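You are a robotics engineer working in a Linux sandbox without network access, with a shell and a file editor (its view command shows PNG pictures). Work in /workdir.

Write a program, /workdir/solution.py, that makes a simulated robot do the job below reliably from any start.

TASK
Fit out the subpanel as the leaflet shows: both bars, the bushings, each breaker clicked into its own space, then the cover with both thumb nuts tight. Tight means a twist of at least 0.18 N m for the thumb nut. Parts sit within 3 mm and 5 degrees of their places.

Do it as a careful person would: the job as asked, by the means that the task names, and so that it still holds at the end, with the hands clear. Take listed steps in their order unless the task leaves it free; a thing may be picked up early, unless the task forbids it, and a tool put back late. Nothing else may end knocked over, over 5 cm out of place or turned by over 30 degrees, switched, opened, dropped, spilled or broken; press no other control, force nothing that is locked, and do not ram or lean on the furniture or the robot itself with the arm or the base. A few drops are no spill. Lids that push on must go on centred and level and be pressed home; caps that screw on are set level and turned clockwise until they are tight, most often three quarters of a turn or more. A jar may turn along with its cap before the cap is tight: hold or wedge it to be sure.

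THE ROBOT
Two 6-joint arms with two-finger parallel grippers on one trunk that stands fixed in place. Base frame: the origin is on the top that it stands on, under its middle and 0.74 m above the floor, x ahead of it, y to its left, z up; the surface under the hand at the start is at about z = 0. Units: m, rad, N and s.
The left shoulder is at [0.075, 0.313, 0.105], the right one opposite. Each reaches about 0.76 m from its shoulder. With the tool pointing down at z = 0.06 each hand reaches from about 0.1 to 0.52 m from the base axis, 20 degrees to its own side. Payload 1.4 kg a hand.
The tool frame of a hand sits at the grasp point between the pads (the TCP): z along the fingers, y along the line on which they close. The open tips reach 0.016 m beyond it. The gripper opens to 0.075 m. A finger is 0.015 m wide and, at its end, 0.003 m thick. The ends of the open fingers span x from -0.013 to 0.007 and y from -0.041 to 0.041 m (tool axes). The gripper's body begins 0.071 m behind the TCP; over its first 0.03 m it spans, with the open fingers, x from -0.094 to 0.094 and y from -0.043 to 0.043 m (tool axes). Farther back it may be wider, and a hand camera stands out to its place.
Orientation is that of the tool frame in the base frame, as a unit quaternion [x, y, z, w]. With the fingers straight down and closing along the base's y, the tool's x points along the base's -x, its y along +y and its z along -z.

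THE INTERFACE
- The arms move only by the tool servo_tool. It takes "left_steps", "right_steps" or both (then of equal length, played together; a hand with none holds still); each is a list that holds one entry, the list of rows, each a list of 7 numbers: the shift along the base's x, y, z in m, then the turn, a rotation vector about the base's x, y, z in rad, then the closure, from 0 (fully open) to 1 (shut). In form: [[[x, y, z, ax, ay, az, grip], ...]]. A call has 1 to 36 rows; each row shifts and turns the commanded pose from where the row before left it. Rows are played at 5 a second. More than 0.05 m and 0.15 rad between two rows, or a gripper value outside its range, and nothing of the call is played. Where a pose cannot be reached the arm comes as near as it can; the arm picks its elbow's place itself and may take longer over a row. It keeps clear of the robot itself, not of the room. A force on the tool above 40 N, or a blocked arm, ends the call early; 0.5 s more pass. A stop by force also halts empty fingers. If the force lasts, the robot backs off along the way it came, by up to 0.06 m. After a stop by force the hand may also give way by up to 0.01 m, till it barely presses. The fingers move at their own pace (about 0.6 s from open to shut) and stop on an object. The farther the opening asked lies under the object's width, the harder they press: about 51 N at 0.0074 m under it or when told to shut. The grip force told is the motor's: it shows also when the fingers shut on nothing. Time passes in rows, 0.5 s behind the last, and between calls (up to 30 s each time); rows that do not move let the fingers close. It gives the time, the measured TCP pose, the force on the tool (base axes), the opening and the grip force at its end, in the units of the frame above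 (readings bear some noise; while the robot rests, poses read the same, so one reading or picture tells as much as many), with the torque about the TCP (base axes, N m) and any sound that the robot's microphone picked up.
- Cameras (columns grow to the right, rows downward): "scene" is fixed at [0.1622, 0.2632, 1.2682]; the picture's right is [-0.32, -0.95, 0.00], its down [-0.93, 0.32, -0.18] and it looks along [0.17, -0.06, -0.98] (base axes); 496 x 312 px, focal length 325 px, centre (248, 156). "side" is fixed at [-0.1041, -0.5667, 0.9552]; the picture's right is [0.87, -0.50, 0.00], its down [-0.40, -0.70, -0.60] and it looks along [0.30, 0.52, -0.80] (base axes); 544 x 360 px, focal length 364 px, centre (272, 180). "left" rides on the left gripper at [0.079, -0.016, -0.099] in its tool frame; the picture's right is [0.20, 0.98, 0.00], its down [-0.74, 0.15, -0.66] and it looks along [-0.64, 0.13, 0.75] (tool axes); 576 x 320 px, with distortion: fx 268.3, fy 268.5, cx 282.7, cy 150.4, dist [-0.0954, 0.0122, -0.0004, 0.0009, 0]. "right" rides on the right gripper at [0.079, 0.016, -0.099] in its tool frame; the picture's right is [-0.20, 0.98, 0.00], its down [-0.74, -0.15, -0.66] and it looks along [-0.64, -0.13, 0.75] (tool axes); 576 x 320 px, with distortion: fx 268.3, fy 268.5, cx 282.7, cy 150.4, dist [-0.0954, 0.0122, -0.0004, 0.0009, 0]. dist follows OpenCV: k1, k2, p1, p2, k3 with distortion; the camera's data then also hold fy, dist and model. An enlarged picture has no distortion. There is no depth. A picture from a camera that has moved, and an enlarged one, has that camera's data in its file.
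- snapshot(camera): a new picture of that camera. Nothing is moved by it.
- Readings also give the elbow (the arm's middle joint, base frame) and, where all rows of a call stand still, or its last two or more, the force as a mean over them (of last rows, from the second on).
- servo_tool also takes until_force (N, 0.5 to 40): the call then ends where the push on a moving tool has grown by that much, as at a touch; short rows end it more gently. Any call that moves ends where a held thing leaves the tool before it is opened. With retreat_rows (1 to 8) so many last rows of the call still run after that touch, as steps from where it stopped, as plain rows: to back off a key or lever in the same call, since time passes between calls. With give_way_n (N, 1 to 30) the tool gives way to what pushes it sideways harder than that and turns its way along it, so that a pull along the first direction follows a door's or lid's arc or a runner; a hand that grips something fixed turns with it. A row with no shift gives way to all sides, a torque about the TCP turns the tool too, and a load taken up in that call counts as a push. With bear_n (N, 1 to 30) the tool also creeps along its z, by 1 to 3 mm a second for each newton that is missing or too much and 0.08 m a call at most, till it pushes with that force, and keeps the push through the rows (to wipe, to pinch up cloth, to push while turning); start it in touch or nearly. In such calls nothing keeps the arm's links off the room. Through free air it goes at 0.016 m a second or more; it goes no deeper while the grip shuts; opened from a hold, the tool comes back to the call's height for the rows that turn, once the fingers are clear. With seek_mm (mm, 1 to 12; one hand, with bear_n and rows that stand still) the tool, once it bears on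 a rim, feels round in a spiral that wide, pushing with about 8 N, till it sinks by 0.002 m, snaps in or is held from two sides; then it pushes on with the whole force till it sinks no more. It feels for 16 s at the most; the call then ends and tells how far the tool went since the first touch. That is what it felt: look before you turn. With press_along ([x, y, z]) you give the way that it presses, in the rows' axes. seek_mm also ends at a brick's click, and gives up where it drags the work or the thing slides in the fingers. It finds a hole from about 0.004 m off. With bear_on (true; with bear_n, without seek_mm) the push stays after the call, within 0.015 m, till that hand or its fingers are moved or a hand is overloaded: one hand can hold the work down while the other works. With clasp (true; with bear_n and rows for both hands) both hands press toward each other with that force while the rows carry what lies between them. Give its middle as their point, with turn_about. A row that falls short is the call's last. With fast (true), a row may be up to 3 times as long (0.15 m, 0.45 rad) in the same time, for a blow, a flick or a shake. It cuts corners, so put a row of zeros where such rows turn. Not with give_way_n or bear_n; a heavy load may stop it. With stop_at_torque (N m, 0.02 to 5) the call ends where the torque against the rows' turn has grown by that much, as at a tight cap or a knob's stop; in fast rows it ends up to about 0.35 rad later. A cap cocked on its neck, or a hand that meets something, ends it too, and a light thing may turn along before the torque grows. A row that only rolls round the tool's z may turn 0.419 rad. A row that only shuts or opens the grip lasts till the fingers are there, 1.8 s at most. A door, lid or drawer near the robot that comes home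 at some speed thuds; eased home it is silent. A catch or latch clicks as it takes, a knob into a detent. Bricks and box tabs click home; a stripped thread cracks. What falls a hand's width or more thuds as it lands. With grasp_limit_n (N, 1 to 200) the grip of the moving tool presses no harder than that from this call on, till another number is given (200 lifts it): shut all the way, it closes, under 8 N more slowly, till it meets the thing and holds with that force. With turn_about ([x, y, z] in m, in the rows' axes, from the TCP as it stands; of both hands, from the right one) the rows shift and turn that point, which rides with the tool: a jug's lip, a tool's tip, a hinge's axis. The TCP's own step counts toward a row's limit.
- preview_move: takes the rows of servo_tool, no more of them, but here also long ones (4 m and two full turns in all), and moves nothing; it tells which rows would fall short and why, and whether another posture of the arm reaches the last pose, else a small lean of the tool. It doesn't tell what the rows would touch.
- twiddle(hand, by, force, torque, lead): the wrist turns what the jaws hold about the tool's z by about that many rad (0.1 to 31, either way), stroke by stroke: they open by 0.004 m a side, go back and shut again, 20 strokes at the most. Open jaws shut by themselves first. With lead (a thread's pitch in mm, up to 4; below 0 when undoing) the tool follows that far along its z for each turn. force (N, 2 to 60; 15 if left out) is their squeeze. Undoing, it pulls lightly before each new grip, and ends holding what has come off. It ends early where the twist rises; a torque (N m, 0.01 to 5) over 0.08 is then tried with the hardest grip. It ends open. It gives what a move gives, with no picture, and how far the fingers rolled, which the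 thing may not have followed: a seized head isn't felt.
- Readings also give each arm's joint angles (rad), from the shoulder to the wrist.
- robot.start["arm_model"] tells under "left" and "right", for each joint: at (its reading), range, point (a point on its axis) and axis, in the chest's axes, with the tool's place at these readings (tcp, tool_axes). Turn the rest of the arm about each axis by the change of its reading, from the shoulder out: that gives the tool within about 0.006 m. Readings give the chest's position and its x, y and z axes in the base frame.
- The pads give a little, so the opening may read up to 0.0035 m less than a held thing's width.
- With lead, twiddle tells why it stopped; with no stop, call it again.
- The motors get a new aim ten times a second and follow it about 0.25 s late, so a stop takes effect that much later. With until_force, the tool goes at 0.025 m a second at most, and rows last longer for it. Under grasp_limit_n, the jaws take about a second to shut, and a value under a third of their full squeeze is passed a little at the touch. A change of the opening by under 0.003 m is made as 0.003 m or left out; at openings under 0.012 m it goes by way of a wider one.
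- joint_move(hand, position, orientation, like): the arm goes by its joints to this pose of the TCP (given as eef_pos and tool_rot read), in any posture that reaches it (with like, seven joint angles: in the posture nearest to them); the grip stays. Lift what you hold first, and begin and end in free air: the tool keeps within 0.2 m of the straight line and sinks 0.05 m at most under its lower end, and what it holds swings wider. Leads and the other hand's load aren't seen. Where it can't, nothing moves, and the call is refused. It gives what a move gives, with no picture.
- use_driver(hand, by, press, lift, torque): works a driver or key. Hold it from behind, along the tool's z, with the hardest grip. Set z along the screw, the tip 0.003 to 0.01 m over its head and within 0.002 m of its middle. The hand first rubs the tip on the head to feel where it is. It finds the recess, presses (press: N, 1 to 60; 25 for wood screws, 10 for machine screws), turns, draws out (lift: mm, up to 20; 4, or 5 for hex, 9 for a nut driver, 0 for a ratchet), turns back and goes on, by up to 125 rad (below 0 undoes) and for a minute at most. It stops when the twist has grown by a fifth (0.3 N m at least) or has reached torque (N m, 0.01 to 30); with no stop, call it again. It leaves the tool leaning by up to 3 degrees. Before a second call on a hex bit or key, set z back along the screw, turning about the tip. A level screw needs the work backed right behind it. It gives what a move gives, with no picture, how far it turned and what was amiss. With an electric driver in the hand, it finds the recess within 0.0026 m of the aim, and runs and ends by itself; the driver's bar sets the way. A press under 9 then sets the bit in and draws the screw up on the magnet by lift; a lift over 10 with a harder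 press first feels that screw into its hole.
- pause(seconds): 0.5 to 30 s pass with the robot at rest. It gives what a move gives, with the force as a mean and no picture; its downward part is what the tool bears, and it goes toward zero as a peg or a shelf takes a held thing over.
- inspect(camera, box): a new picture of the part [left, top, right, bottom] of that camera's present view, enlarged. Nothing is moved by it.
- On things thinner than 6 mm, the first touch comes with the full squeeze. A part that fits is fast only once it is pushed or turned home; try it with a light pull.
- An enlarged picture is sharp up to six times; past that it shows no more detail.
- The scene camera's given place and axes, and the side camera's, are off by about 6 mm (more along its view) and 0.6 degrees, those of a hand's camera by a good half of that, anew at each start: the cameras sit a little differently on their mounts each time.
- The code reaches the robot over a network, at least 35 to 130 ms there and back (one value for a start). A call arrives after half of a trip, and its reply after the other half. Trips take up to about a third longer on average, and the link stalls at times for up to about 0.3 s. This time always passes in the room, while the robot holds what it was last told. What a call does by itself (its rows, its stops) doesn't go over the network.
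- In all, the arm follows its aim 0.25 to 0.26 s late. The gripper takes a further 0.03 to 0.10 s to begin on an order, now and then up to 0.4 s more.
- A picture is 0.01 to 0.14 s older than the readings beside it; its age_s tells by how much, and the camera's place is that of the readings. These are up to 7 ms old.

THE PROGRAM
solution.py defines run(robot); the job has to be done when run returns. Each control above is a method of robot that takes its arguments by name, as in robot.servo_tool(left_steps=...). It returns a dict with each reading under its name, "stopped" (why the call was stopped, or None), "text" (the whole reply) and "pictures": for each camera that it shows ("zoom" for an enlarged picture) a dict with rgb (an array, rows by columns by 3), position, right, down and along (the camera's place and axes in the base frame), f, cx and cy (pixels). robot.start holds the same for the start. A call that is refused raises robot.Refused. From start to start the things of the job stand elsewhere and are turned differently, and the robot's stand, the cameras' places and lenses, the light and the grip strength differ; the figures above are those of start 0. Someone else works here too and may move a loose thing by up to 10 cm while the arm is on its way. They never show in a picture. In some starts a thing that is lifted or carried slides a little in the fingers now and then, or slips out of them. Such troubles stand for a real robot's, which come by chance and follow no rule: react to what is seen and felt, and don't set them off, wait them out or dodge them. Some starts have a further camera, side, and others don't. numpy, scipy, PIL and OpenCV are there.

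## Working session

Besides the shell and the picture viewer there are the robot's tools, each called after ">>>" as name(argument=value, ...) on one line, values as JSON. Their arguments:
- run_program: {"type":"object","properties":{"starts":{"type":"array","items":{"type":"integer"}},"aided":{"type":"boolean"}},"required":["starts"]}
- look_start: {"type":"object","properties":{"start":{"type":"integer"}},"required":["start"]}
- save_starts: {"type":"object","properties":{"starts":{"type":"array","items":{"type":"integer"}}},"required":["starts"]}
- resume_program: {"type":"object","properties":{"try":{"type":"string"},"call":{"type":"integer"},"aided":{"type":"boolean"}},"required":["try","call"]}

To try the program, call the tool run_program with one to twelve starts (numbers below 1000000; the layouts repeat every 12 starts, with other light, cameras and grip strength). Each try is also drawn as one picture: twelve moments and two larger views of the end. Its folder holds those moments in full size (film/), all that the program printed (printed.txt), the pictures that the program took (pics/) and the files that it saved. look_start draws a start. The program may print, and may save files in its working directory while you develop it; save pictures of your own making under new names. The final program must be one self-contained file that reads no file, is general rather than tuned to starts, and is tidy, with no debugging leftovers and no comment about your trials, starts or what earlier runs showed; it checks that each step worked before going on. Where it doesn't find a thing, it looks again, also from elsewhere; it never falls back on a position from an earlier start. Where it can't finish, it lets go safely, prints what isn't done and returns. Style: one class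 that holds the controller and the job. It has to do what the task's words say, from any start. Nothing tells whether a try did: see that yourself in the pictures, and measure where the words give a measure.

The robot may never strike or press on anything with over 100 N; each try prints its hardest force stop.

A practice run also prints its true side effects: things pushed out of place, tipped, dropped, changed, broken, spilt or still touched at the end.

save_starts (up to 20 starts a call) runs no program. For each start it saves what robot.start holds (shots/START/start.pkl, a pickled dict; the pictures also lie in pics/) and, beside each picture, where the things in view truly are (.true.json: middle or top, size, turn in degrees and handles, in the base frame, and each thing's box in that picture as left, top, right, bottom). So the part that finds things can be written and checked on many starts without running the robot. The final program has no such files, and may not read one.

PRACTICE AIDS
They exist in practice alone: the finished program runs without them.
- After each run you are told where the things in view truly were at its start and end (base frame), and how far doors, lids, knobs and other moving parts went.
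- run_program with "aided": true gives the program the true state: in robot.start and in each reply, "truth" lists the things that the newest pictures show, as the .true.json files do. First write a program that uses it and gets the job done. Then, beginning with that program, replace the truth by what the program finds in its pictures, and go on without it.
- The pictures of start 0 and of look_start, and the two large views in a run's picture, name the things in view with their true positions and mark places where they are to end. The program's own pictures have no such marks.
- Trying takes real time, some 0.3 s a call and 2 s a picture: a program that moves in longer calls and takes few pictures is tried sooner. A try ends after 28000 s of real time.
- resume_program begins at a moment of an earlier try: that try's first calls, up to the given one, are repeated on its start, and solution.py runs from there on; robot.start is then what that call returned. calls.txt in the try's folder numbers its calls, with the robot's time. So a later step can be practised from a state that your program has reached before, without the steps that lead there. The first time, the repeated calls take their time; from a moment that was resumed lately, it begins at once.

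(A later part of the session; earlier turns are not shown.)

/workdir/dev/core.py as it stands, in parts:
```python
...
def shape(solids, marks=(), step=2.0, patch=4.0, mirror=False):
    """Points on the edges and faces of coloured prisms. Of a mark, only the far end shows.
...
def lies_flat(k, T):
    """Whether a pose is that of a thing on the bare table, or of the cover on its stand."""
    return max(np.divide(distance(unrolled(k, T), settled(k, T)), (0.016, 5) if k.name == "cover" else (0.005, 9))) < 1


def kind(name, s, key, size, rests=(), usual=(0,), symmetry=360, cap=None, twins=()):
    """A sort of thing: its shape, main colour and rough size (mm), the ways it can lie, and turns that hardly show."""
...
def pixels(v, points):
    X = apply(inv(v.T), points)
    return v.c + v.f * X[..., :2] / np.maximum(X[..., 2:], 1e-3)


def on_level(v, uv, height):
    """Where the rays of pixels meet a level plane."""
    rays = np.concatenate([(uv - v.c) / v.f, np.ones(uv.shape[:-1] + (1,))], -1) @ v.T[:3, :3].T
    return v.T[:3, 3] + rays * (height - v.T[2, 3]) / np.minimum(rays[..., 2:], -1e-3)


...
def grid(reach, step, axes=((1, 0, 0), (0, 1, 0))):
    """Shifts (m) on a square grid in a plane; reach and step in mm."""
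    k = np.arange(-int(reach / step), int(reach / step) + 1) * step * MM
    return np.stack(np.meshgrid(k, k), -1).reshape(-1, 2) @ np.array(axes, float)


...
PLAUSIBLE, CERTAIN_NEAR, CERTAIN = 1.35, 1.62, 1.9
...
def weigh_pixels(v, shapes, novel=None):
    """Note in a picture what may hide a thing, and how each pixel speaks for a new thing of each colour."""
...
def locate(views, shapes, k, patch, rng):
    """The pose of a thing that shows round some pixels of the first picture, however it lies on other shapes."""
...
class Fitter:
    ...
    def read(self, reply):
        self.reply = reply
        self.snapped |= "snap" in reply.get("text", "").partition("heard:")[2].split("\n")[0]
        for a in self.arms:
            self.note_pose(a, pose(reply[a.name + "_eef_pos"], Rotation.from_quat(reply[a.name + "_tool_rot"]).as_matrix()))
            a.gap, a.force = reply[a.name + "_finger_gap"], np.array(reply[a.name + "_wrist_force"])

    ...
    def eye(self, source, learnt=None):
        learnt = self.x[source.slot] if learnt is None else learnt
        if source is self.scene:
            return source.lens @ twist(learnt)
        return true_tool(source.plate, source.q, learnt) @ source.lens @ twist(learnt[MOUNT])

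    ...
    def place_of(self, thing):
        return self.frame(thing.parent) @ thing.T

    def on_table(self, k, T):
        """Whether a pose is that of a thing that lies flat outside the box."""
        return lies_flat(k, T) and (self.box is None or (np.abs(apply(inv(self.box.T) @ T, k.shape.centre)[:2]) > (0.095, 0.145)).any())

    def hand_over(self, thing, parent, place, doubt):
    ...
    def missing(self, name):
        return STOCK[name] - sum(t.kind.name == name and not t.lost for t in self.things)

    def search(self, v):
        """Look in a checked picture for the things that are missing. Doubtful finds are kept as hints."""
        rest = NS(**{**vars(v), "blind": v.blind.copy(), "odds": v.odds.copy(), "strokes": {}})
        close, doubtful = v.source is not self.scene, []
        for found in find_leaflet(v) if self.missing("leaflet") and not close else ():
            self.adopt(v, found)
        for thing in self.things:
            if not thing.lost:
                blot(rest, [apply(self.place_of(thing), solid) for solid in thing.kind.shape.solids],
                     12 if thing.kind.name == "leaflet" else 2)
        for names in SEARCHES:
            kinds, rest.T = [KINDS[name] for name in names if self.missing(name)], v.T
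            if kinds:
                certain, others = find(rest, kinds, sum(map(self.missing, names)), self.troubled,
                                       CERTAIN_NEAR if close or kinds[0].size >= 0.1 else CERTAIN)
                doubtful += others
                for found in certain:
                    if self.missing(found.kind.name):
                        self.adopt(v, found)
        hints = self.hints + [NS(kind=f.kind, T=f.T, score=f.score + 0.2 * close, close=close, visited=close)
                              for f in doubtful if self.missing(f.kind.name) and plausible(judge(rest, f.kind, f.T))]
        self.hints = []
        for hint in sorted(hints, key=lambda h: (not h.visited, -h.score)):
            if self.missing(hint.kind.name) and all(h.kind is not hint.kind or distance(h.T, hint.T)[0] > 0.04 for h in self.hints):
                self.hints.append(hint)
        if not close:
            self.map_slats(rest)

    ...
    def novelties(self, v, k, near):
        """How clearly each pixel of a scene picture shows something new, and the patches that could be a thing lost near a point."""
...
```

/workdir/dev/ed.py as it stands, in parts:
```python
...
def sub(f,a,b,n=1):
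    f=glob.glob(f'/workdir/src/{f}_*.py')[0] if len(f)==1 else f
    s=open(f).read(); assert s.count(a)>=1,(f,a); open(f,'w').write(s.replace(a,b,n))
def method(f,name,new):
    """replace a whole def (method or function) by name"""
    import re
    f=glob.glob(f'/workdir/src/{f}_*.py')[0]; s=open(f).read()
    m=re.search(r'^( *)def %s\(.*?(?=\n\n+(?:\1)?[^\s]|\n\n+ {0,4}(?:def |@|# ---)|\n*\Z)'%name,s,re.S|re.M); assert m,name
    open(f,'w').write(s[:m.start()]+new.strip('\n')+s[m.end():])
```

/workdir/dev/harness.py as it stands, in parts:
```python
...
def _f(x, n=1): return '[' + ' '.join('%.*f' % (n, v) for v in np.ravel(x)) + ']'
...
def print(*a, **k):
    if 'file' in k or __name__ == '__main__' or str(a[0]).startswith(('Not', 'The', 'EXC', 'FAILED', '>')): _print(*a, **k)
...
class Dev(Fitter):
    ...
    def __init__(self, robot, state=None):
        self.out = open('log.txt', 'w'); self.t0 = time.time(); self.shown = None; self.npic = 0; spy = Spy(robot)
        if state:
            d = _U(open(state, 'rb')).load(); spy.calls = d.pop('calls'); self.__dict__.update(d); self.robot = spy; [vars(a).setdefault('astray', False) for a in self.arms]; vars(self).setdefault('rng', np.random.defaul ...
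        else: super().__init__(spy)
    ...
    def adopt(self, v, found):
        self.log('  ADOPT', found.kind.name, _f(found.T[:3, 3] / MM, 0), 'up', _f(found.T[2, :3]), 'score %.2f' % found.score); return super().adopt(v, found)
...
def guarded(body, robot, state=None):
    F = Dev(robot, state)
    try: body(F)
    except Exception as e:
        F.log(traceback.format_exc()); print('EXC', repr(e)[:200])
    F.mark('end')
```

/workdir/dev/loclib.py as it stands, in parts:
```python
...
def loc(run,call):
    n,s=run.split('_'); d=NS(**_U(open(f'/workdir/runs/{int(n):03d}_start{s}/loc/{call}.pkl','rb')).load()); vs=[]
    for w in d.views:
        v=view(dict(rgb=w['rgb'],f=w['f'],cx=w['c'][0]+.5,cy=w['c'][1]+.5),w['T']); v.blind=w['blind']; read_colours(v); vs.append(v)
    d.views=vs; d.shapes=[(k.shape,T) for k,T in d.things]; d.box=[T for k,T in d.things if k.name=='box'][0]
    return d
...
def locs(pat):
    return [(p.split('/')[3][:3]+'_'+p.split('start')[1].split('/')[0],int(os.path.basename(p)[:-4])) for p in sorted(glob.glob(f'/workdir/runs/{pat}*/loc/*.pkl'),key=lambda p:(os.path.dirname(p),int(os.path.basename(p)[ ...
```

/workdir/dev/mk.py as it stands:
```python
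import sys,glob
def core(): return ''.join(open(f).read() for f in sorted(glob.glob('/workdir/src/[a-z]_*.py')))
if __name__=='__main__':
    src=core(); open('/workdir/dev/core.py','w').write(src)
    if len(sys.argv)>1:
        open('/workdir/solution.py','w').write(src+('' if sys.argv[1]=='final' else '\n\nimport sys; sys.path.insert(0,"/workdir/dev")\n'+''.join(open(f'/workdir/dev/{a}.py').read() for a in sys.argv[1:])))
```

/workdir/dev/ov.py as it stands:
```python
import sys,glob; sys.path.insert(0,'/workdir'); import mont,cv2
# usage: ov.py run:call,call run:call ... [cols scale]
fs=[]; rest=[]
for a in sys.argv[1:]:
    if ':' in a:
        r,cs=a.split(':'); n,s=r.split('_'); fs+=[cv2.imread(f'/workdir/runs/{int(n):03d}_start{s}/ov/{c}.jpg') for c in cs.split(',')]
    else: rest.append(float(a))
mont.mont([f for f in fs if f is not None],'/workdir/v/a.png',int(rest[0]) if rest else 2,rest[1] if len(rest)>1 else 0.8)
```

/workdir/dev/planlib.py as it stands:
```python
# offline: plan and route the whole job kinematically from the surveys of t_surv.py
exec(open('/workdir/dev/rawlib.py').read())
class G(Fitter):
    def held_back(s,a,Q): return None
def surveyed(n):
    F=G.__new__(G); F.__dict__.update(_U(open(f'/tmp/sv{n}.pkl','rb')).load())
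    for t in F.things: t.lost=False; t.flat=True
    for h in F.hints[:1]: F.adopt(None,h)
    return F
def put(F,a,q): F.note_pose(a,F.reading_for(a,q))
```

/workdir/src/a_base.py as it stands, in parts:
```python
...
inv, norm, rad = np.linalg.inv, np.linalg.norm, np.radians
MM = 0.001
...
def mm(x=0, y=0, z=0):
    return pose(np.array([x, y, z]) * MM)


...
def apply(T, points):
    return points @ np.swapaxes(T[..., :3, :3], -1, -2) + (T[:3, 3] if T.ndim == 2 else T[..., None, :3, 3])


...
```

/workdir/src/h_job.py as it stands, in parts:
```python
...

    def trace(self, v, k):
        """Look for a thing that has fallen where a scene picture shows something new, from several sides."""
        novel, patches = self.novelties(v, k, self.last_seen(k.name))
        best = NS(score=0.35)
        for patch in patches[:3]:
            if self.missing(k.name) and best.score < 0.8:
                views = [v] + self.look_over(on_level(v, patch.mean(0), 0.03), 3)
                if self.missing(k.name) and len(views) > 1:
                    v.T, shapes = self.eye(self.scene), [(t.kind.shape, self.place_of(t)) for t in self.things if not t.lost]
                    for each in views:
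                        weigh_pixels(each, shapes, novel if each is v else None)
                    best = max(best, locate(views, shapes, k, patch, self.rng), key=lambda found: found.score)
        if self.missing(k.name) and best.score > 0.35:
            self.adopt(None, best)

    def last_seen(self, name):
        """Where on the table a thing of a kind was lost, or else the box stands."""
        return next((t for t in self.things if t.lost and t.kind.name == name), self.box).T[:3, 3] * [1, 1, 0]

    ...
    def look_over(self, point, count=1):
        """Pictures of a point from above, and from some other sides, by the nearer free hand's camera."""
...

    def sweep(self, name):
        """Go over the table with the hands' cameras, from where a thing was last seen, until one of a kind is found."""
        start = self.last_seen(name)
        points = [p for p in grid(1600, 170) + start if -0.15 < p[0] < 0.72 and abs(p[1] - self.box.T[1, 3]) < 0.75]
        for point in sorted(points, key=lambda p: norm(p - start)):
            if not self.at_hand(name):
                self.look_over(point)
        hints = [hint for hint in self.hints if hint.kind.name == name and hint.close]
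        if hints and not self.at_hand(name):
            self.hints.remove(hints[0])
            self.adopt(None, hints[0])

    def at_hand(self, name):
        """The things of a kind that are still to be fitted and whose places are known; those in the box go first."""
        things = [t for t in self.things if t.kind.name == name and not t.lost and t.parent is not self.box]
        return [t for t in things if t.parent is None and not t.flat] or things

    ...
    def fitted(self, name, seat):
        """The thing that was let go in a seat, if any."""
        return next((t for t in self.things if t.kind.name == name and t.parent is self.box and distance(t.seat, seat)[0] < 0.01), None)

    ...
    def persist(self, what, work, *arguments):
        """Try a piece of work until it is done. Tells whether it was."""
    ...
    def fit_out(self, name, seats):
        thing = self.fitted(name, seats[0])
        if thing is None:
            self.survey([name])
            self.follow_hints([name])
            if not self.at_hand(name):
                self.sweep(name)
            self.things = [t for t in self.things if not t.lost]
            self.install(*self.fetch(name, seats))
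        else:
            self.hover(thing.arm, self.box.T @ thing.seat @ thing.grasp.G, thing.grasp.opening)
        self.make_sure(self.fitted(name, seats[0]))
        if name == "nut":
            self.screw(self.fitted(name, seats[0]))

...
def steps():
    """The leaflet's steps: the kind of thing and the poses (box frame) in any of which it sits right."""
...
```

```bash
cd /workdir/dev; sed -n 1529,1556p ../runs/048_start2006/log.txt | cut -c1-170; python3 ov.py 48_2006:940,942,955,957 2 0.6
```

```text
 928  1207 DROP sabotage cover in box at [38 137 132]
 929  1208   mv r 1 [283.5 -163.9 135.4] miss [0.5 -0.9 -0.6][0.1 0.1 -0.3] F [0 1 -1] gap 27.8    
 930  1209   mv r 1 [284.9 -162.3 135.8] miss [1.4 1.6 0.4][0.1 -0.2 0.1] F [-2 -1 -0] gap 0.0    
 930  1209 !! TROUBLE fitting the cover RuntimeError('sabotage')
 930  1209 RECOVER
 931  1216   mv r 35 [-32.7 -558.0 259.5] miss [2.1 -0.2 1.6][0.1 0.2 0.7] F [0 1 -1] gap 0.0    
 940  1216 PIC scene f 1286
 940  1216   obs bo T True n1288 m0.62 s0 [-0.1 -0.1 0.4][-0.1 -0.2 -0.0]  
 940  1216   obs co T True n933 m0.76 s42 [9.5 25.3 26.3][-14.9 5.1 4.5] j1.99 sh0.95 true-err [7 -13 -45] tilt 19
 940  1216   obs nu T True n102 m0.70 s0 [0.0 -0.0 0.0][-0.0 0.0 0.1] j1.96 sh1.00 true-err [2 -0 -0] tilt 0
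 940  1216   obs nu T True n101 m0.83 s0 [0.0 -0.0 0.0][0.0 -0.0 0.2] j2.19 sh1.00 true-err [2 -0 -0] tilt 0
 940  1216 TAKE cover left axis 0 odd lean 50 [304 -142 10]
 941  1224   mv l 1 [-34.0 558.6 253.0] miss [-0.1 0.0 0.0][0.0 0.0 0.0] F [-1 0 -0] gap 19.2    
 942  1232   mv l 35 [283.1 -121.3 77.1] miss [-0.5 1.1 0.3][0.2 -0.0 0.2] F [1 -0 1] gap 19.2    
 943  1232 PIC left f 228
 943  1232   obs bo T True n405 m0.44 s1 [0.0 -1.4 -0.4][0.0 -0.1 -0.0]  
 943  1232   obs co T None n415 m0.38 s39 [19.5 19.5 2.2][-4.3 -6.8 7.4] j0.98 sh0.30 true-err [7 -13 -45] tilt 19
 944  1234   mv l 2 [290.6 -133.3 75.6] miss [8.7 -10.2 21.9][-3.9 -2.8 0.4] F [-1 4 2] gap 19.2  {'until_force': 22} stopped in row 2 (left hand): the force on the tool 
 944  1234 !! TROUBLE fitting the cover RuntimeError("the left hand was held up: stopped in row 2 (left hand): the force on the tool changed by as much as was asked; the 
 944  1234 RECOVER
 945  1236   mv l 3 [289.9 -132.7 100.6] miss [-0.7 0.6 -5.0][0.6 0.3 0.1] F [-0 1 -2] gap 19.2    
 946  1243   mv l 35 [-32.3 557.2 252.7] miss [0.4 -1.8 0.5][-0.2 -0.5 -0.2] F [-1 2 1] gap 19.2    
 955  1243 PIC scene f 1286
 955  1243   obs bo T True n1165 m0.65 s0 [-0.1 -0.1 0.5][-0.1 -0.2 -0.0]  
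 955  1243   obs co T True n1016 m0.79 s45 [5.6 1.2 42.8][-13.7 -0.4 -1.7] j2.05 sh1.00 true-err [5 -0 -43] tilt 19
 955  1243   obs nu T True n102 m0.70 s0 [0.0 -0.0 -0.0][-0.0 0.0 0.1] j1.97 sh1.00 true-err [2 -0 -0] tilt 0
 955  1243   obs nu T True n101 m0.83 s0 [0.0 -0.0 0.0][0.0 -0.0 0.2] j2.18 sh1.00 true-err [2 -0 -0] tilt 0
 955  1243 TAKE cover left axis 0 odd lean 41 [311 -142 15][ WARN:0@0.017] global loadsave.cpp:275 findDecoder imread_('/workdir/runs/048_start2006/ov/942.jpg'): can't open/read file: check file path/integrity
```

```bash
cd /workdir/dev; cat full.py; cat x13.py; cat sab.py; grep -n "def guarded" -A42 harness.py; ls ../runs/048_start2006/state_* | sed 's/.*state_//' | sort -n | tr '\n' ' '; ls ../runs/048_start1000/state_* | sed 's/.*state_//' | sort -n | tr '\n' ' '; grep -n "skin" ../src/b_shapes.py ../src/e_body.py | head
```

```text
def body(F):
    persist = F.persist; failed = []
    def go_on(what, work, *args):
        if what.startswith('tight') and failed and 'nut' in failed[-1] or what.endswith('nut') and any('cover' in f for f in failed): return True
        if not persist(what, work, *args):
            print('FAILED', what); failed.append(what)
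            if any(a.held for a in F.arms): persist('withdraw', F.withdraw)
        return True
    F.persist = go_on
    try: F.work()
    finally: del F.persist; F.cal()
def run(robot): guarded(body,robot)
def body(F):
    F.banned = []; a = F.arms[1]; nut = max((t for t in F.things if t.kind.name == 'nut'), key=lambda t: t.T[0, 3])
    def truth():
        t = min((t for t in F.robot.truth if 'nut' in t['name']), key=lambda t: norm(nut.T[:3, 3] - t['centre'])); return np.array(t['centre']) / MM, t['tilt']
    def reset():
        for _ in range(4):
            t = [t for t in F.at_hand('nut') if t.T[1, 3] < -0.41 or t.T[0, 3] > 0.2]
            if not t: F.look_over(np.array([0.15, -0.48, 0]), 2); continue
            c = F.plan(t[0], [mm(150, -480, 0) @ rz(y) for y in range(0, 360, 45)])
            if F.take(c.arm, c.thing, c.grasp): F.put_down(c.arm, c.place)
            if c.final and not c.arm.held: return c.thing
    d = np.array([0, -1., 0])
    for n, (off, lean, bear, speed) in enumerate(CONFIGS):
        if n == 0 or nut.lost or nut.T[1, 3] < -0.53 or abs(nut.T[2, 2]) < 0.9: nut = reset()
        def tool():
            T = rx(-lean) @ axes_of(np.array([[1., 0, 0]]), np.array([[0, 0, -1.]]))[0]; tips = apply(T, finger(1, 0, 0, 1))
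            T[:3, 3] = nut.T[:3, 3] * [1, 1, 0] + [0, off * MM, 0.015] - [0, tips[:, 1].mean(), tips[:, 2].min()]; return T
        F.approach(a, nut, inv(nut.T) @ tool(), 0.0); F.banned = []; T = tool(); t0 = truth()
        F.settle(a, shifted(T, LIFT * UP), 2.5 * MM, 2); F.settle(a, shifted(T, 0.004 * UP), 1.0 * MM, 3); F.glide(a, shifted(T, -0.001 * UP), 0.015, until_force=5)
        F.play(a, [a.read] * 8, bear_n=bear, press_along=[0, 0, -1]); f0 = a.force.copy(); p0 = F.tool(a); rows = int(30 / speed)
        F.play(a, [shifted(a.read, d * 0.03 * (i + 1) / rows) for i in range(rows)], bear_n=bear, press_along=[0, 0, -1]); f1 = a.force.copy(); p1 = F.tool(a)
        F.play(a, [shifted(a.read, 0.008 * UP)]); p2 = F.tool(a); F.play(a, [a.read]); 
        F.hand_over(nut, None, shifted(nut.T, (p1 - p0)[:3, 3] * [.7, .7, 0]), lying_spread(nut.kind, 6, 10)); F.rise(a); F.look_over(nut.T[:3, 3]); t1 = truth()
        print('>', (off, lean, bear, speed), 'at', _f((p0 - T)[:3, 3] / MM), 'F', _f(f0[1:], 0), _f(f1[1:], 0), 'tool', _f((p1 - p0)[:3, 3] / MM), 'lean %.1f' % np.degrees(rotvec(p1 @ inv(p0))[0]), 'jump', _f((p2 - p1)[1, 3] / MM, 0), 'nut', _f(t1[0] - t0[0], 0), t1[1])
CONFIGS = [(4, 5, 3, 3), (0, 5, 3, 3), (4, 5, 8, 3), (0, 5, 8, 3), (4, 15, 5, 3), (0, 15, 5, 3), (-3, 15, 5, 3), (0, 5, 1.5, 3), (0, 5, 3, 8), (-3, 5, 3, 3), (0, -10, 3, 3), (4, -10, 3, 3)]
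def run(robot): guarded(body, robot, '/workdir/runs/048_start214/state_175.pkl')
class Sab(Dev):
    LIMIT, SAME, TRIES = 4200, 4, 7
    def line_up(self, a, seat, entry):
        key = (a.held.kind.name, tuple(np.round(seat[:2, 3], 3))); done = vars(self).setdefault('dropped', set())
        rng = vars(self).setdefault('luck', np.random.default_rng(int(os.getcwd().split('start')[-1])))
        if key not in done and rng.random() < SHARE[_START // 1000].get(a.held.kind.family, 0):
            T0 = self.held_at(a, seat, entry)
            for _ in range(200):
                T = T0.copy(); T[:3, :3] = rz(rng.uniform(-30, 30))[:3, :3] @ T[:3, :3]
                T[:3, 3] = apply(self.box.T, np.array([rng.uniform(-0.1, 0.09), rng.uniform(-0.15, 0.15), 0]))
                T[2, 3] += rng.uniform(0.08, 0.11) + 0.02 * (a.held.kind.name in ('nut', 'cover')) - apply(T @ a.held.T, a.held.kind.shape.corners)[:, 2].min()
                q, m = inverse(a.base, T)
                if m > 0.15 and self.room(a, q[None], OPEN, beside=self.parking(self.other(a)))[0][0] > 0.01: break
            self.travel(a, q); done.add(key); self.log('DROP sabotage', a.held.kind.name, 'in box at', _f(apply(inv(self.box.T), T[:3, 3]) / MM, 0))
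            self.set_fingers(a, min(a.gap + 0.02, OPEN)); self.set_fingers(a, 0.0)
            raise RuntimeError('sabotage')
        done.add(key); super().line_up(a, seat, entry)
    def recover(self):
        self.count = vars(self).get('count', 0) + 1
        if self.count > self.TRIES: raise StopIteration
        super().recover()
    def persist(self, *a):
        self.count = 0; return super().persist(*a)
_locate = locate
def locate(views, shapes, k, patch, rng):
    t = time.process_time(); f = _locate(views, shapes, k, patch, rng); F = _F[0]
    os.makedirs('loc', exist_ok=True); n = F.robot.calls
    _P(open('loc/%d.pkl' % n, 'wb')).dump(dict(k=k, patch=patch, T=f.T, score=f.score, truth=F.robot.truth, things=[(t.kind, F.place_of(t)) for t in F.things if not t.lost],
        views=[dict(rgb=v.rgb, T=v.T, f=v.f, c=v.c, blind=v.blind) for v in views], backdrop=F.backdrop.astype(np.float16), sil=F.silhouettes(views[0])))
    F.log('  LOCATE', k.name, 'score %.2f' % f.score, _f(apply(inv(F.box.T) @ f.T, k.shape.centre) / MM, 0), 'up', _f(f.T[2, :3]), F.true_error(NS(kind=k, T=f.T, parent=None)), 'cpu %.0f' % (time.process_time() - t)); return f
_F = []
def guarded(body, robot, state=None):
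    F = (Sab if _START >= 1000 else Dev)(robot, state); _F.append(F)
    try: body(F)
    except Exception as e:
        F.log(traceback.format_exc()); print('EXC', repr(e)[:200])
    F.mark('end')
_go_on = body
def body(F):
    if _START < 1000: return _go_on(F)
    try: F.work()
    finally: F.cal()
_START = int(os.getcwd().split('start')[-1])
SHARE = {1: dict(breaker=0.5, bushing=0.2, nut=0.6), 2: dict(cover=1, nut=0.6), 3: dict(bar=1, bushing=0.6)}
117:def guarded(body, robot, state=None):
118-    F = Dev(robot, state)
119-    try: body(F)
120-    except Exception as e:
121-        F.log(traceback.format_exc()); print('EXC', repr(e)[:200])
122-    F.mark('end')
95.pkl 157.pkl 192.pkl 229.pkl 371.pkl 429.pkl 503.pkl 572.pkl 626.pkl 703.pkl 778.pkl 852.pkl 907.pkl 1027.pkl 1029.pkl 95.pkl 143.pkl 197.pkl 323.pkl 376.pkl 461.pkl 547.pkl 602.pkl 754.pkl 808.pkl 864.pkl 939.pkl 1065.pkl 1067.pkl ../src/e_body.py:355:    skin = np.vstack([each.shape.edge, each.shape.spot])
../src/e_body.py:356:    each.skin = np.vstack([each.shape.corners[::1 + len(each.shape.corners) // 50], skin[::1 + len(skin) // 110]])
```

```bash
cd /workdir/dev; cat loclib.py; ls ../runs/*/loc/*.pkl | wc -l; grep -h LOCATE ../runs/04[4-9]*/log.txt | awk '{$1="";$2="";print}' | cut -c1-120 | head -50
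```

```text
exec(open('/workdir/dev/rawlib.py').read())
def loc(run,call):
    n,s=run.split('_'); d=NS(**_U(open(f'/workdir/runs/{int(n):03d}_start{s}/loc/{call}.pkl','rb')).load()); vs=[]
    for w in d.views:
        v=view(dict(rgb=w['rgb'],f=w['f'],cx=w['c'][0]+.5,cy=w['c'][1]+.5),w['T']); v.blind=w['blind']; read_colours(v); vs.append(v)
    d.views=vs; d.shapes=[(k.shape,T) for k,T in d.things]; d.box=[T for k,T in d.things if k.name=='box'][0]
    return d
def crop(v,items,point,size=0.16,out=330):
    u=pixels(v,point[None])[0]; r=size/2*v.f/norm(point-v.T[:3,3]); sc=out/(2*r)
    im=cv2.warpAffine(v.rgb[...,::-1],np.array([[sc,0,(r-u[0])*sc],[0,sc,(r-u[1])*sc]]),(out,out),flags=cv2.INTER_CUBIC)
    im=(255*(im/255)**0.7).astype(np.uint8)
    for s,T,col in items:
        for p in pixels(v,apply(T,s.edge[seen_edges(v,s,T)])): cv2.circle(im,tuple(np.round((p-u+r)*sc*8).astype(int)),6,col,-1,cv2.LINE_AA,3)
    return im
def locs(pat):
    return [(p.split('/')[3][:3]+'_'+p.split('start')[1].split('/')[0],int(os.path.basename(p)[:-4])) for p in sorted(glob.glob(f'/workdir/runs/{pat}*/loc/*.pkl'),key=lambda p:(os.path.dirname(p),int(os.path.basename(p)[:-4])))]
48
  LOCATE yellow breaker score 3.59 [19 -104 28] up [-0.1 -1.0 -0.1] true-err [1 -1 -3] tilt 108 cpu 5
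  LOCATE yellow breaker score 2.77 [27 -117 43] up [0.7 -0.3 -0.6] true-err [0 -0 -0] tilt 130 cpu 5
  LOCATE white breaker score 2.68 [61 -71 76] up [-0.4 0.8 -0.5] true-err [1 -0 0] tilt 121 cpu 6
  LOCATE blue breaker score 2.92 [31 -67 35] up [-0.0 1.0 -0.0] true-err [2 -1 -1] tilt 90 cpu 6
  LOCATE yellow breaker score 2.63 [-12 -73 61] up [0.4 -0.8 0.5] true-err [1 -4 2] tilt 47 cpu 6
  LOCATE nut score -0.01 [-298 -499 14] up [0.4 0.9 0.1] cpu 5
  LOCATE nut score -0.26 [-302 -496 13] up [-0.9 0.4 0.0] cpu 5
  LOCATE nut score -0.26 [-301 -499 11] up [-1.0 -0.2 0.0] cpu 5
  LOCATE bushing score 4.46 [73 72 29] up [0.0 1.0 -0.1] true-err [5 3 -1] tilt 95 cpu 5
  LOCATE bushing score 5.23 [25 -83 28] up [0.5 0.9 -0.1] true-err [5 4 2] tilt 90 cpu 4
  LOCATE orange breaker score 2.17 [21 63 57] up [-0.0 -0.7 0.7] true-err [4 2 1] tilt 40 cpu 5
  LOCATE white breaker score 1.13 [-4 -73 86] up [-0.2 -1.0 -0.0] true-err [-25 -83 39] tilt 0 cpu 4
  LOCATE white breaker score 1.09 [-4 -73 86] up [-0.2 -1.0 -0.0] true-err [-26 -83 39] tilt 0 cpu 5
  LOCATE white breaker score 1.12 [-4 -73 87] up [-0.2 -1.0 -0.0] true-err [-26 -84 40] tilt 0 cpu 5
  LOCATE white breaker score 0.99 [-0 -72 84] up [-0.1 -1.0 0.2] true-err [-23 -82 37] tilt 0 cpu 5
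  LOCATE nut score 2.30 [84 -135 73] up [-0.1 0.3 1.0] true-err [-1 -2 1] tilt 0 cpu 4
  LOCATE bushing score 5.11 [21 74 26] up [0.3 -0.9 -0.1] true-err [1 0 -0] tilt 90 cpu 5
  LOCATE neutral bar score 0.67 [232 421 45] up [-1.0 -0.0 0.0] true-err [3 0 -0] tilt 90 cpu 4
  LOCATE nut score -0.35 [519 -29 11] up [-1.0 -0.2 0.2] true-err [553 -158 -61] tilt 0 cpu 4
  LOCATE neutral bar score 3.51 [27 -33 22] up [-0.1 -0.1 -1.0] true-err [-2 -3 -6] tilt 72 cpu 4
  LOCATE ground bar score 2.43 [35 -13 31] up [-0.0 0.0 1.0] true-err [1 -3 0] tilt 90 cpu 5
```

```bash
cd /workdir/dev; export OMP_NUM_THREADS=1 OPENBLAS_NUM_THREADS=1; python3 mk.py harness full >/dev/null; cat > t_blind.py <<'EOF'
exec(open('/workdir/dev/loclib.py').read())
seen=set()
for run,call in locs('04')+locs('03'):
    d=loc(run,call); c=apply(inv(d.box)@d.T,d.k.shape.centre)
    if abs(c[0])>.1 or abs(c[1])>.15 or d.score<1.5 or (run,d.k.name,tuple(np.round(c,2))) in seen: continue
    seen.add((run,d.k.name,tuple(np.round(c,2))))
    if len(seen)%2!=int(sys.argv[1]): continue
    for w in d.views: weigh_pixels(w,d.shapes)
    out=[]
    for y in (-70,0,70):
        pts=apply(d.box,np.array([(x,yy+y,30) for x in range(-110,111,10) for yy in range(-80,81,10)])*MM)
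        f=locate(d.views[1:],d.shapes,d.k,pixels(d.views[1],pts),np.random.default_rng(0))
        out.append('%.1f %3.0fmm'%(f.score,norm(apply(f.T,d.k.shape.centre)-apply(d.T,d.k.shape.centre))/MM))
    print(run,call,d.k.name,_f(c/MM,0),'was %.1f'%d.score,' | '.join(out),flush=True)
EOF
(python3 t_blind.py 0 > /tmp/b0 & python3 t_blind.py 1 > /tmp/b1; wait); cat /tmp/b0 /tmp/b1
```

```text
042_161 837 bushing [20 53 25] was 1.8 0.4  79mm | 1.4   2mm | 1.4   3mm
043_156 89 neutral bar [-32 -114 33] was 1.7 0.8   8mm | 0.7 162mm | 1.1 212mm
045_1008 425 yellow breaker [19 -104 28] was 3.6 1.2   1mm | 0.6  79mm | 0.3 167mm
045_1008 937 white breaker [61 -71 76] was 2.7 0.9   3mm | 0.4 126mm | 0.4 101mm
045_202 859 yellow breaker [-12 -73 61] was 2.6 0.9   8mm | 0.3 122mm | 0.4 145mm
048_1000 416 bushing [25 -83 28] was 5.2 3.0   3mm | 1.2   6mm | 0.5 117mm
048_2001 1099 nut [84 -135 73] was 2.3 0.6  61mm | 0.5  63mm | 0.5 193mm
048_3003 92 neutral bar [27 -33 22] was 3.5 1.7   6mm | 1.7   4mm | 0.8 107mm
042_161 382 ground bar [32 86 23] was 2.5 0.4 152mm | 1.0  21mm | 1.5   2mm
042_161 862 bushing [33 81 19] was 3.1 0.5 146mm | 1.4  10mm | 1.7   7mm
043_158 277 bushing [12 -121 21] was 4.2 1.9   2mm | 1.1 169mm | 1.1 167mm
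045_1008 801 yellow breaker [27 -117 43] was 2.8 0.9   3mm | 0.5  74mm | 0.5 131mm
045_202 659 blue breaker [31 -67 35] was 2.9 1.3   1mm | 1.3   1mm | 0.4 125mm
048_1000 266 bushing [73 72 29] was 4.5 0.4 142mm | 2.2   2mm | 2.3   1mm
048_1000 520 orange breaker [21 63 57] was 2.2 0.3 170mm | 0.2  75mm | 0.6   4mm
048_2006 268 bushing [21 74 26] was 5.1 0.4  97mm | 2.8   1mm | 2.8   1mm
048_3003 260 ground bar [35 -13 31] was 2.4 1.6   4mm | 1.7   1mm | 1.7   0mm
```

```bash
cd /workdir/dev; export OMP_NUM_THREADS=1 OPENBLAS_NUM_THREADS=1; grep -n "^def grid" -A6 ../src/a_base.py; cat > e2.py <<'EOF'
exec(open('ed.py').read())
method('f','on_table','''    def on_table(self, k, T):
        """Whether a pose is that of a thing that lies flat and clear of the box."""
        return lies_flat(k, T) and (self.box is None or (np.abs(apply(inv(self.box.T) @ T, k.skin)[:, :2]) > (0.08, 0.13)).any(1).all())
''')
sub('f','''                    if self.missing(found.kind.name):
                        self.adopt(v, found)''','''                    if self.missing(found.kind.name) and self.on_table(found.kind, found.T):
                        self.adopt(v, found)''')
method('h','trace','''    def trace(self, v, k):
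        """Look from several sides for a thing that has fallen: where a scene picture shows something new, and else in the box."""
        novel, patches = self.novelties(v, k, self.last_seen(k.name))
        thirds = [pixels(v, apply(self.box.T @ mm(0, y, 30), grid(100, 10))) for y in (0, 80, -80)]
        best = NS(score=0.3)
        for patch in patches[:3] + thirds:
            if self.missing(k.name) and best.score < 1.2:
                views = [v] + self.look_over(on_level(v, patch.mean(0), 0.03), 3)
                if self.missing(k.name) and len(views) > 1:
                    v.T, shapes = self.eye(self.scene), [(t.kind.shape, self.place_of(t)) for t in self.things if not t.lost]
                    for each in views:
                        weigh_pixels(each, shapes, novel if each is v else None)
                    best = max(best, locate(views, shapes, k, patch, self.rng), key=lambda found: found.score)
        if self.missing(k.name) and best.score >= 1.2:
            self.adopt(None, best)
        elif best.score > 0.3:
            self.hints.insert(0, NS(kind=k, T=best.T, score=CERTAIN + best.score, close=True, visited=True))
''')
method('h','sweep','''    def sweep(self, name):
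        """Go over the table with the hands' cameras, from where a thing was last seen, until all of a kind are found."""
        start = self.last_seen(name)
        points = [p for p in grid(1600, 170) + start if -0.15 < p[0] < 0.72 and abs(p[1] - self.box.T[1, 3]) < 0.75]
        for point in sorted(points, key=lambda p: norm(p - start)):
            if self.missing(name):
                self.look_over(point)
        hints = [hint for hint in self.hints if hint.kind.name == name and hint.close]
        if hints and self.missing(name):
            self.hints.remove(hints[0])
            self.adopt(None, hints[0])
        if self.missing(name):
            raise RuntimeError(f"a {name} is nowhere to be seen")
''')
sub('h','''            if not self.at_hand(name):
                self.sweep(name)
''','''            self.sweep(name)
''')
EOF
python3 e2.py; sed -n 1,116p harness.py | cut -c1-260
```

```text
import pickle, time, os, traceback, json
np.set_printoptions(precision=4, suppress=True, linewidth=200)
def _f(x, n=1): return '[' + ' '.join('%.*f' % (n, v) for v in np.ravel(x)) + ']'
def _p(x): return _f(np.asarray(x)[:3] / MM) + _f(np.degrees(np.asarray(x)[3:]))
def _short(k): return ''.join(w[:2] for w in k.name.split())
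_print = print
def print(*a, **k):
    if 'file' in k or __name__ == '__main__' or str(a[0]).startswith(('Not', 'The', 'EXC', 'FAILED', '>')): _print(*a, **k)
class Spy:
    def __init__(s, robot): s._r = robot; s.start = robot.start; s.Refused = robot.Refused; s.calls = 0; s.truth = None; s.pics = 0
    def __getattr__(s, name):
        def call(**kw):
            s.calls += 1; r = getattr(s._r, name)(**kw); s.pics += name == 'inspect'
            if r.get('truth') is not None: s.truth = r['truth']
            return r
        return call
class _P(pickle.Pickler):
    def persistent_id(s, o): return o.name if isinstance(o, NS) and hasattr(o, 'yaws') else None
class _U(pickle.Unpickler):
    def persistent_load(s, n): return KINDS[n]
class Dev(Fitter):
    SAVE, LIMIT, SAME = True, 2600, 9
    def __init__(self, robot, state=None):
        self.out = open('log.txt', 'w'); self.t0 = time.time(); self.shown = None; self.npic = 0; spy = Spy(robot)
        if state:
            d = _U(open(state, 'rb')).load(); spy.calls = d.pop('calls'); self.__dict__.update(d); self.robot = spy; [vars(a).setdefault('astray', False) for a in self.arms]; vars(self).setdefault('rng', np.random.default_rng(0)); vars(self).setdefault('backdr
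        else: super().__init__(spy)
    def log(self, *a):
        print('%4d %5.0f' % (self.robot.calls, self.reply.get('time_s', -1)), *a, file=self.out, flush=True)
    def mark(self, tag):
        self.flush(); d = {k: v for k, v in self.__dict__.items() if k not in ('out', 'robot', 'shown', 't0', 'npic', 'persist')}
        d['reply'] = {k: v for k, v in self.reply.items() if k != 'pictures'}; d['calls'] = self.robot.calls
        _P(open('state_%d.pkl' % self.robot.calls, 'wb')).dump(d); self.log('== MARK', tag, 'real %.0f cpu %.0f pics %d rss %d' % (time.time() - self.t0, time.process_time(), self.robot.pics, __import__('resource').getrusage(0).ru_maxrss / 1000))
    def flush(self):
        if self.shown is not None:
            n, v, marks = self.shown; self.shown = None; sc = 1 if v.source is self.scene else 1.5
            im = cv2.resize(v.rgb[..., ::-1], None, fx=sc, fy=sc, interpolation=cv2.INTER_CUBIC)
            cs, _ = cv2.findContours(v.blind, cv2.RETR_LIST, cv2.CHAIN_APPROX_SIMPLE); cv2.polylines(im, [(c * sc).astype(np.int32) for c in cs], True, (255, 128, 0), 1)
            for uv, col in marks:
                for u in uv: cv2.circle(im, tuple(np.round(((u + .5) * sc - .5) * 8).astype(int)), 5, col, -1, cv2.LINE_AA, 3)
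            cv2.putText(im, str(n), (4, 16), 0, 0.55, (255, 0, 255), 2); os.makedirs('ov', exist_ok=True); cv2.imwrite('ov/%d.jpg' % n, im, [cv2.IMWRITE_JPEG_QUALITY, 88])
    def picture(self, source, around=None):
        self.flush(); v = super().picture(source, around); self.shown = (self.robot.calls, v, [])
        self.log('PIC', source.name, 'f %.0f' % v.f)
        if self.SAVE:
            os.makedirs('raw', exist_ok=True)
            _P(open('raw/%d.pkl' % self.robot.calls, 'wb')).dump(dict(jpg=cv2.imencode('.jpg', v.rgb, [cv2.IMWRITE_JPEG_QUALITY, 97, cv2.IMWRITE_JPEG_SAMPLING_FACTOR, cv2.IMWRITE_JPEG_SAMPLING_FACTOR_444])[1], T=v.T, f=v.f, c=v.c, blind=cv2.imencode('.png', v.
                tool=None if source is self.scene else self.tool(source), gap=getattr(source, 'gap', 0), truth=self.robot.truth,
                things=[(t.kind, self.place_of(t), 'table' if t.parent is None else 'box' if t.parent is self.box else 'hand', (lambda H: H @ self.P @ H.T)(self.sensitivity(v, t))) for t in self.things]))
        return v
    def true_error(self, thing):
        c = apply(self.place_of(thing), thing.kind.shape.centre); tr = [t for t in self.robot.truth or [] if thing.kind.name in t['name'].replace('double ', '')]
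        if not tr: return ''
        t = min(tr, key=lambda t: norm(c - t['centre'])); return 'true-err ' + _f((c - t['centre']) / MM, 0) + ' tilt %s' % t['tilt']
    def observe(self, v, thing):
        old, eye = self.place_of(thing), v.T; f = super().observe(v, thing); s = thing.kind.shape
        if distance(old, self.place_of(thing))[1] > 150: self.log('  FLIP', thing.kind.name); return f
        if f.count:
            w = NS(**{**vars(v), 'T': eye}); self.shown and self.shown[2].append((pixels(w, apply(f.T, s.edge[seen_edges(w, s, f.T, self.covering(w, thing))])), (0, 255, 0) if f.seen else (0, 0, 255)))
            j = getattr(f, 'verdict', None)
            self.log('  obs', _short(thing.kind), 'T' if thing.parent is None else 'B' if thing.parent is self.box else 'H', f.seen, 'n%d m%.2f s%.0f' % (f.count, f.match, getattr(f, 'surprise', -1)), _p(apart(s, f.T, old)), 'j%.2f sh%.2f' % (j.score, j.shown)
        return f
    def play(self, a, poses, origin=None, **o):
        r0 = a.read; r = super().play(a, poses, origin, **o); pickle.dump((a.name, r0, np.array(poses[-3:]), a.read, a.force, r, o), open('moves.pkl', 'ab')); txt = self.reply['text']
        odd = [l for l in txt.split('\n') if not l.startswith(('left', 'right', 'time_s', 'chest', 'truth', 'stopped'))]
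        self.log('  mv', a.name[0], len(poses), _f(self.tool(a)[:3, 3] / MM), 'miss', _p(np.r_[a.read[:3, 3] - poses[-1][:3, 3], rotvec(a.read @ inv(poses[-1]))]), 'F', _f(a.force, 0), 'gap %.1f' % (a.gap / MM), 'tz %.2f' % self.reply[a.name + '_ft_torque'][2]
        if not r and not o and distance(a.read, poses[-1])[0] > 0.008 and a.force[2] < 8: self.log('  TEXT', _f(a.q, 3), _f(self.reply[a.name + '_joint angles'], 3), [l[:400] for l in txt.split('\n') if not l.startswith(('left_', 'right_', 'time_s', 'chest', '
        if r and 'left the tool' in r: self.log('DROP', a.held and a.held.kind.name, _f(self.tool(a)[:3, 3] / MM, 0), 'box', _f(self.box.T[:2, 3] / MM, 0), r[:20], 'of', len(poses))
        return r
    def take(self, a, thing, g):
        self.log('TAKE', thing.kind.name, a.name, 'axis', g.axis, 'odd' * g.odd, 'lean %.0f' % np.degrees(np.arccos(np.clip(-(self.place_of(thing) @ g.pick)[2, 2], -1, 1))), _f(self.place_of(thing)[:3, 3] / MM, 0))
        r = super().take(a, thing, g); self.log('  in hand vs grasp', _p(untwist(thing.T @ g.G))) if r else self.log('  REPLAN'); return r
    def plan_shift(self, thing):
        a, g = super().plan_shift(thing); g and self.log('DRAG', thing.kind.name, a.name, 'top' if g.on_top else 'side', _f(thing.T[:3, 3] / MM, 0), _f(g.direction, 1), 'z', _f((thing.T @ g.G)[:3, 2], 2), 'open %.0f' % (g.opening / MM), 'cost %.2f' % g.cost); 
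    def shift(self, thing):
        r = super().shift(thing); self.log('  DRAGGED', r, _f(thing.T[:3, 3] / MM, 0), thing.lost, self.true_error(thing)); return r
    def poke(self, thing, bar):
        self.log('POKE', _f(thing.T[:3, 3] / MM, 0)); r = super().poke(thing, bar); self.log('  DRAGGED poke', r, _f(thing.T[:3, 3] / MM, 0), thing.lost, self.true_error(thing)); return r
    def held_back(self, a, Q):
        r = super().held_back(a, Q); r and self.log('  HELDBACK', r, 'of', len(Q), 'leeway %.1f' % (self.leeway(a, Q, a.gap).min() / MM)); return r
    def put_down(self, a, place):
        self.log('PUT', _f(place[:3, 3] / MM, 0)); super().put_down(a, place)
    def where(self, thing, seat, tag=''):
        d, r = self.misfit(thing, seat); self.log('  FIT', tag, _f(d), _f(r))
    def enter(self, a, seat, entry, height):
        self.where(a.held, seat, 'lined'); super().enter(a, seat, entry, height); self.where(a.held, seat, 'entered')
    def press(self, a, force):
        r = super().press(a, force); self.log('  PRESS', r); return r
    def sits(self, a, thing):
        r = super().sits(a, thing); self.where(thing, thing.seat, 'sits %s' % r); return r
    def tell_from_twins(self, v, thing):
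        r = super().tell_from_twins(v, thing); r and self.log('  TWIN', thing.kind.name, _f(self.place_of(thing)[2, :3]), self.true_error(thing)); return r
    def push_home(self, thing):
        self.log('PUSH'); return super().push_home(thing)
    def hand_over(self, thing, parent, place, doubt):
        if parent is thing.parent and parent in self.arms: self.log('  SLID', _p(apart(thing.kind.shape, place, self.place_of(thing))))
        super().hand_over(thing, parent, place, doubt)
    def adopt(self, v, found):
        self.log('  ADOPT', found.kind.name, _f(found.T[:3, 3] / MM, 0), 'up', _f(found.T[2, :3]), 'score %.2f' % found.score); return super().adopt(v, found)
    def recover(self):
        if self.reply['time_s'] > self.LIMIT: raise TimeoutError('dev limit')
        self.log('RECOVER'); super().recover()
    def persist(self, what, work, *args):
        def logged(*a):
            try: work(*a)
            except Exception as e:
                self.log('!! TROUBLE', what, repr(e)[:300]); seen.append(repr(e))
                if len(seen) >= self.SAME and len(set(seen[-self.SAME:])) == 1: raise StopIteration
                raise
        self.log('STEP', what); seen = []
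        try: r = super().persist(what, logged, *args)
        except StopIteration: r = False
        self.mark('done ' + what if r else 'FAILED ' + what); return r
    def cal(self):
        for a in self.arms: l = self.x[a.slot]; self.log('CAL', a.name, _f(np.degrees(l[:10]), 2), _p(l[BASE]), _p(l[MOUNT]))
        self.log('CAL scene', _p(self.x[self.scene.slot]), 'box', _p(untwist(self.box.T)))
```

```bash
cd /workdir/dev; export OMP_NUM_THREADS=1 OPENBLAS_NUM_THREADS=1; grep -n "def grid" -A5 ../src/*.py; cat mk.py; cat > rs.py <<'EOF'
def body(F):
    todo = [s for s in steps() if not F.fitted(s[0], s[1][0])][:STATES[_START][1]]
    for name, seats in todo:
        if not F.persist('fitting the ' + name, F.fit_out, name, seats): print('FAILED', name); break
    F.persist('withdrawing', F.withdraw)
STATES = {1000: ('048_start1000/state_602', 1), 2006: ('048_start2006/state_907', 1)}
def run(robot): guarded(body, robot, '/workdir/runs/%s.pkl' % STATES[_START][0])
EOF
python3 mk.py harness full sab rs; for i in 0 4 10; do python3 t_plan.py $i 2>&1 | tail -3 | cut -c1-200; done
```

```text
../src/c_view.py:176:def grid(reach, step, axes=((1, 0, 0), (0, 1, 0))):
../src/c_view.py-177-    """Shifts (m) on a square grid in a plane; reach and step in mm."""
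../src/c_view.py-178-    k = np.arange(-int(reach / step), int(reach / step) + 1) * step * MM
../src/c_view.py-179-    return np.stack(np.meshgrid(k, k), -1).reshape(-1, 2) @ np.array(axes, float)
import sys,glob
def core(): return ''.join(open(f).read() for f in sorted(glob.glob('/workdir/src/[a-z]_*.py')))
if __name__=='__main__':
    src=core(); open('/workdir/dev/core.py','w').write(src)
    if len(sys.argv)>1:
        open('/workdir/solution.py','w').write(src+('' if sys.argv[1]=='final' else '\n\nimport sys; sys.path.insert(0,"/workdir/dev")\n'+''.join(open(f'/workdir/dev/{a}.py').read() for a in sys.argv[1:])))
0 plan 33 all 37 whbr:r2*1.4(30>30)r0(42>48)l0(18>18) blbr:r2*1.4(6>6)r0(30>60)l0(12>12) yebr:l2*2.3(7>3)r0(30>60)l0(12>12)
4 plan 20 all 24 grba:r1*1.6(36>36)r1(10>10) bu:r0(15>15)*L4 yebr:r2*1.5(38>38)r0(42>48)r0(6>6) whbr:r2*1.4(42>42)r0(42>48)r0(6>6)
10 plan 20 all 24 grba:l1*2.1(41>40)r1(0>0) bu:r0(10>10)*L-3 bu:r1(10>10)*L3 whbr:r2*1.4(34>34)r0(42>48)r0(6>6) whbr:r2*1.5(15>15)r0(30>60)r0(6>6) nu:NOPLAN[106 -364]
```

>>> resume_program(try="048_start1000", call=602, aided=true)

```text
start 1000: the program ran to its end; ended at 1027 s after 115 calls; force stops 0; side effects: none; picture: runs/055_start1000/film.png
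truly, at the start (base frame, m): neutral bar middle [0.479, 0.205, 0.008], turned 137.0 degrees; ground bar middle [0.573, 0.001, 0.008], turned -132.0 degrees; cable bushing middle [0.404, -0.226, 0.013], turned -79.0 degrees; cable bushing middle [0.463, -0.38, 0.013], turned 79.0 degrees; cable bushing middle [0.298, -0.529, 0.013], turned -107.0 degrees; subpanel cover middle [0.368, 0.081, 0.019], turned -4.0 degrees; orange double breaker middle [0.052, -0.497, 0.025], turned 60.0 degrees; yellow breaker middle [0.198, -0.499, 0.013], turned -73.0 degrees; white breaker middle [0.184, -0.632, 0.012], turned -153.0 degrees; blue breaker middle [0.391, -0.488, 0.012], turned 48.0 degrees; yellow breaker middle [0.312, -0.669, 0.012], turned -86.0 degrees; yellow breaker middle [0.165, -0.854, 0.012], turned 143.0 degrees; white breaker middle [0.338, -0.826, 0.012], turned -142.0 degrees; thumb nut middle [0.071, -0.644, 0.008], turned 68.0 degrees; thumb nut middle [0.39, -0.571, 0.008], turned -138.0 degrees; leaflet middle [0.612, -0.313, 0.133], turned -85.0 degrees
truly, at the end (base frame, m): neutral bar middle [0.194, -0.242, 0.034], turned 89.0 degrees; ground bar middle [0.194, -0.359, 0.034], turned 90.0 degrees; cable bushing middle [0.151, -0.23, 0.049], turned -90.0 degrees; cable bushing middle [0.151, -0.3, 0.049], turned -90.0 degrees; cable bushing middle [0.151, -0.37, 0.049], turned 90.0 degrees; subpanel cover middle [0.368, 0.081, 0.019], turned -4.0 degrees; orange double breaker middle [0.271, -0.224, 0.047], turned -90.0 degrees; yellow breaker middle [0.198, -0.499, 0.013], turned -73.0 degrees; white breaker middle [0.271, -0.287, 0.047], turned -90.0 degrees; blue breaker middle [0.391, -0.488, 0.012], turned 48.0 degrees; yellow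 breaker middle [0.271, -0.262, 0.047], turned -90.0 degrees; yellow breaker middle [0.165, -0.854, 0.012], turned 143.0 degrees; white breaker middle [0.338, -0.826, 0.012], turned -142.0 degrees; thumb nut middle [0.071, -0.644, 0.008], turned 68.0 degrees; thumb nut middle [0.39, -0.571, 0.008], turned -138.0 degrees
```

>>> resume_program(try="048_start2006", call=907, aided=true)

```text
start 2006: the program ran to its end; ended at 1282 s after 72 calls; force stops 0; side effects: none; picture: runs/056_start2006/film.png
truly, at the start (base frame, m): neutral bar middle [0.574, -0.076, 0.008], turned 90.0 degrees; ground bar middle [0.454, -0.141, 0.008], turned 82.0 degrees; cable bushing middle [0.433, -0.017, 0.013], turned 13.0 degrees; cable bushing middle [0.461, 0.051, 0.013], turned 51.0 degrees; cable bushing middle [0.411, -0.304, 0.013], turned 63.0 degrees; subpanel cover middle [0.285, 0.045, 0.023], turned -90.0 degrees; orange double breaker middle [0.44, -0.727, 0.025], turned 85.0 degrees; yellow breaker middle [0.254, -0.728, 0.012], turned -168.0 degrees; white breaker middle [0.156, -0.631, 0.012], turned -7.0 degrees; blue breaker middle [0.088, -0.795, 0.012], turned 29.0 degrees; yellow breaker middle [0.421, -0.581, 0.012], turned 178.0 degrees; yellow breaker middle [0.417, -0.447, 0.012], turned 137.0 degrees; white breaker middle [0.316, -0.561, 0.012], turned -104.0 degrees; thumb nut middle [0.202, -0.523, 0.008], turned 73.0 degrees; thumb nut middle [0.311, -0.484, 0.008], turned -76.0 degrees
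truly, at the end (base frame, m): neutral bar middle [0.194, -0.241, 0.034], turned 90.0 degrees; ground bar middle [0.193, -0.357, 0.034], turned -90.0 degrees; cable bushing middle [0.151, -0.37, 0.049], turned 90.0 degrees; cable bushing middle [0.152, -0.3, 0.049], turned 90.0 degrees; cable bushing middle [0.152, -0.23, 0.049], turned 90.0 degrees; subpanel cover middle [0.246, -0.3, 0.073], turned -90.0 degrees; orange double breaker middle [0.271, -0.224, 0.047], turned -90.0 degrees; yellow breaker middle [0.271, -0.338, 0.047], turned -90.0 degrees; white breaker middle [0.271, -0.287, 0.047], turned -90.0 degrees; blue breaker middle [0.271, -0.313, 0.047], turned -90.0 degrees; yellow breaker middle [0.271, -0.363, 0.047], turned -90.0 degrees; yellow breaker middle [0.271, -0.262, 0.047], turned -90.0 degrees; white breaker middle [0.271, -0.389, 0.047], turned -90.0 degrees; thumb nut middle [0.202, -0.523, 0.008], turned 73.0 degrees; thumb nut middle [0.311, -0.484, 0.008], turned -76.0 degrees
```

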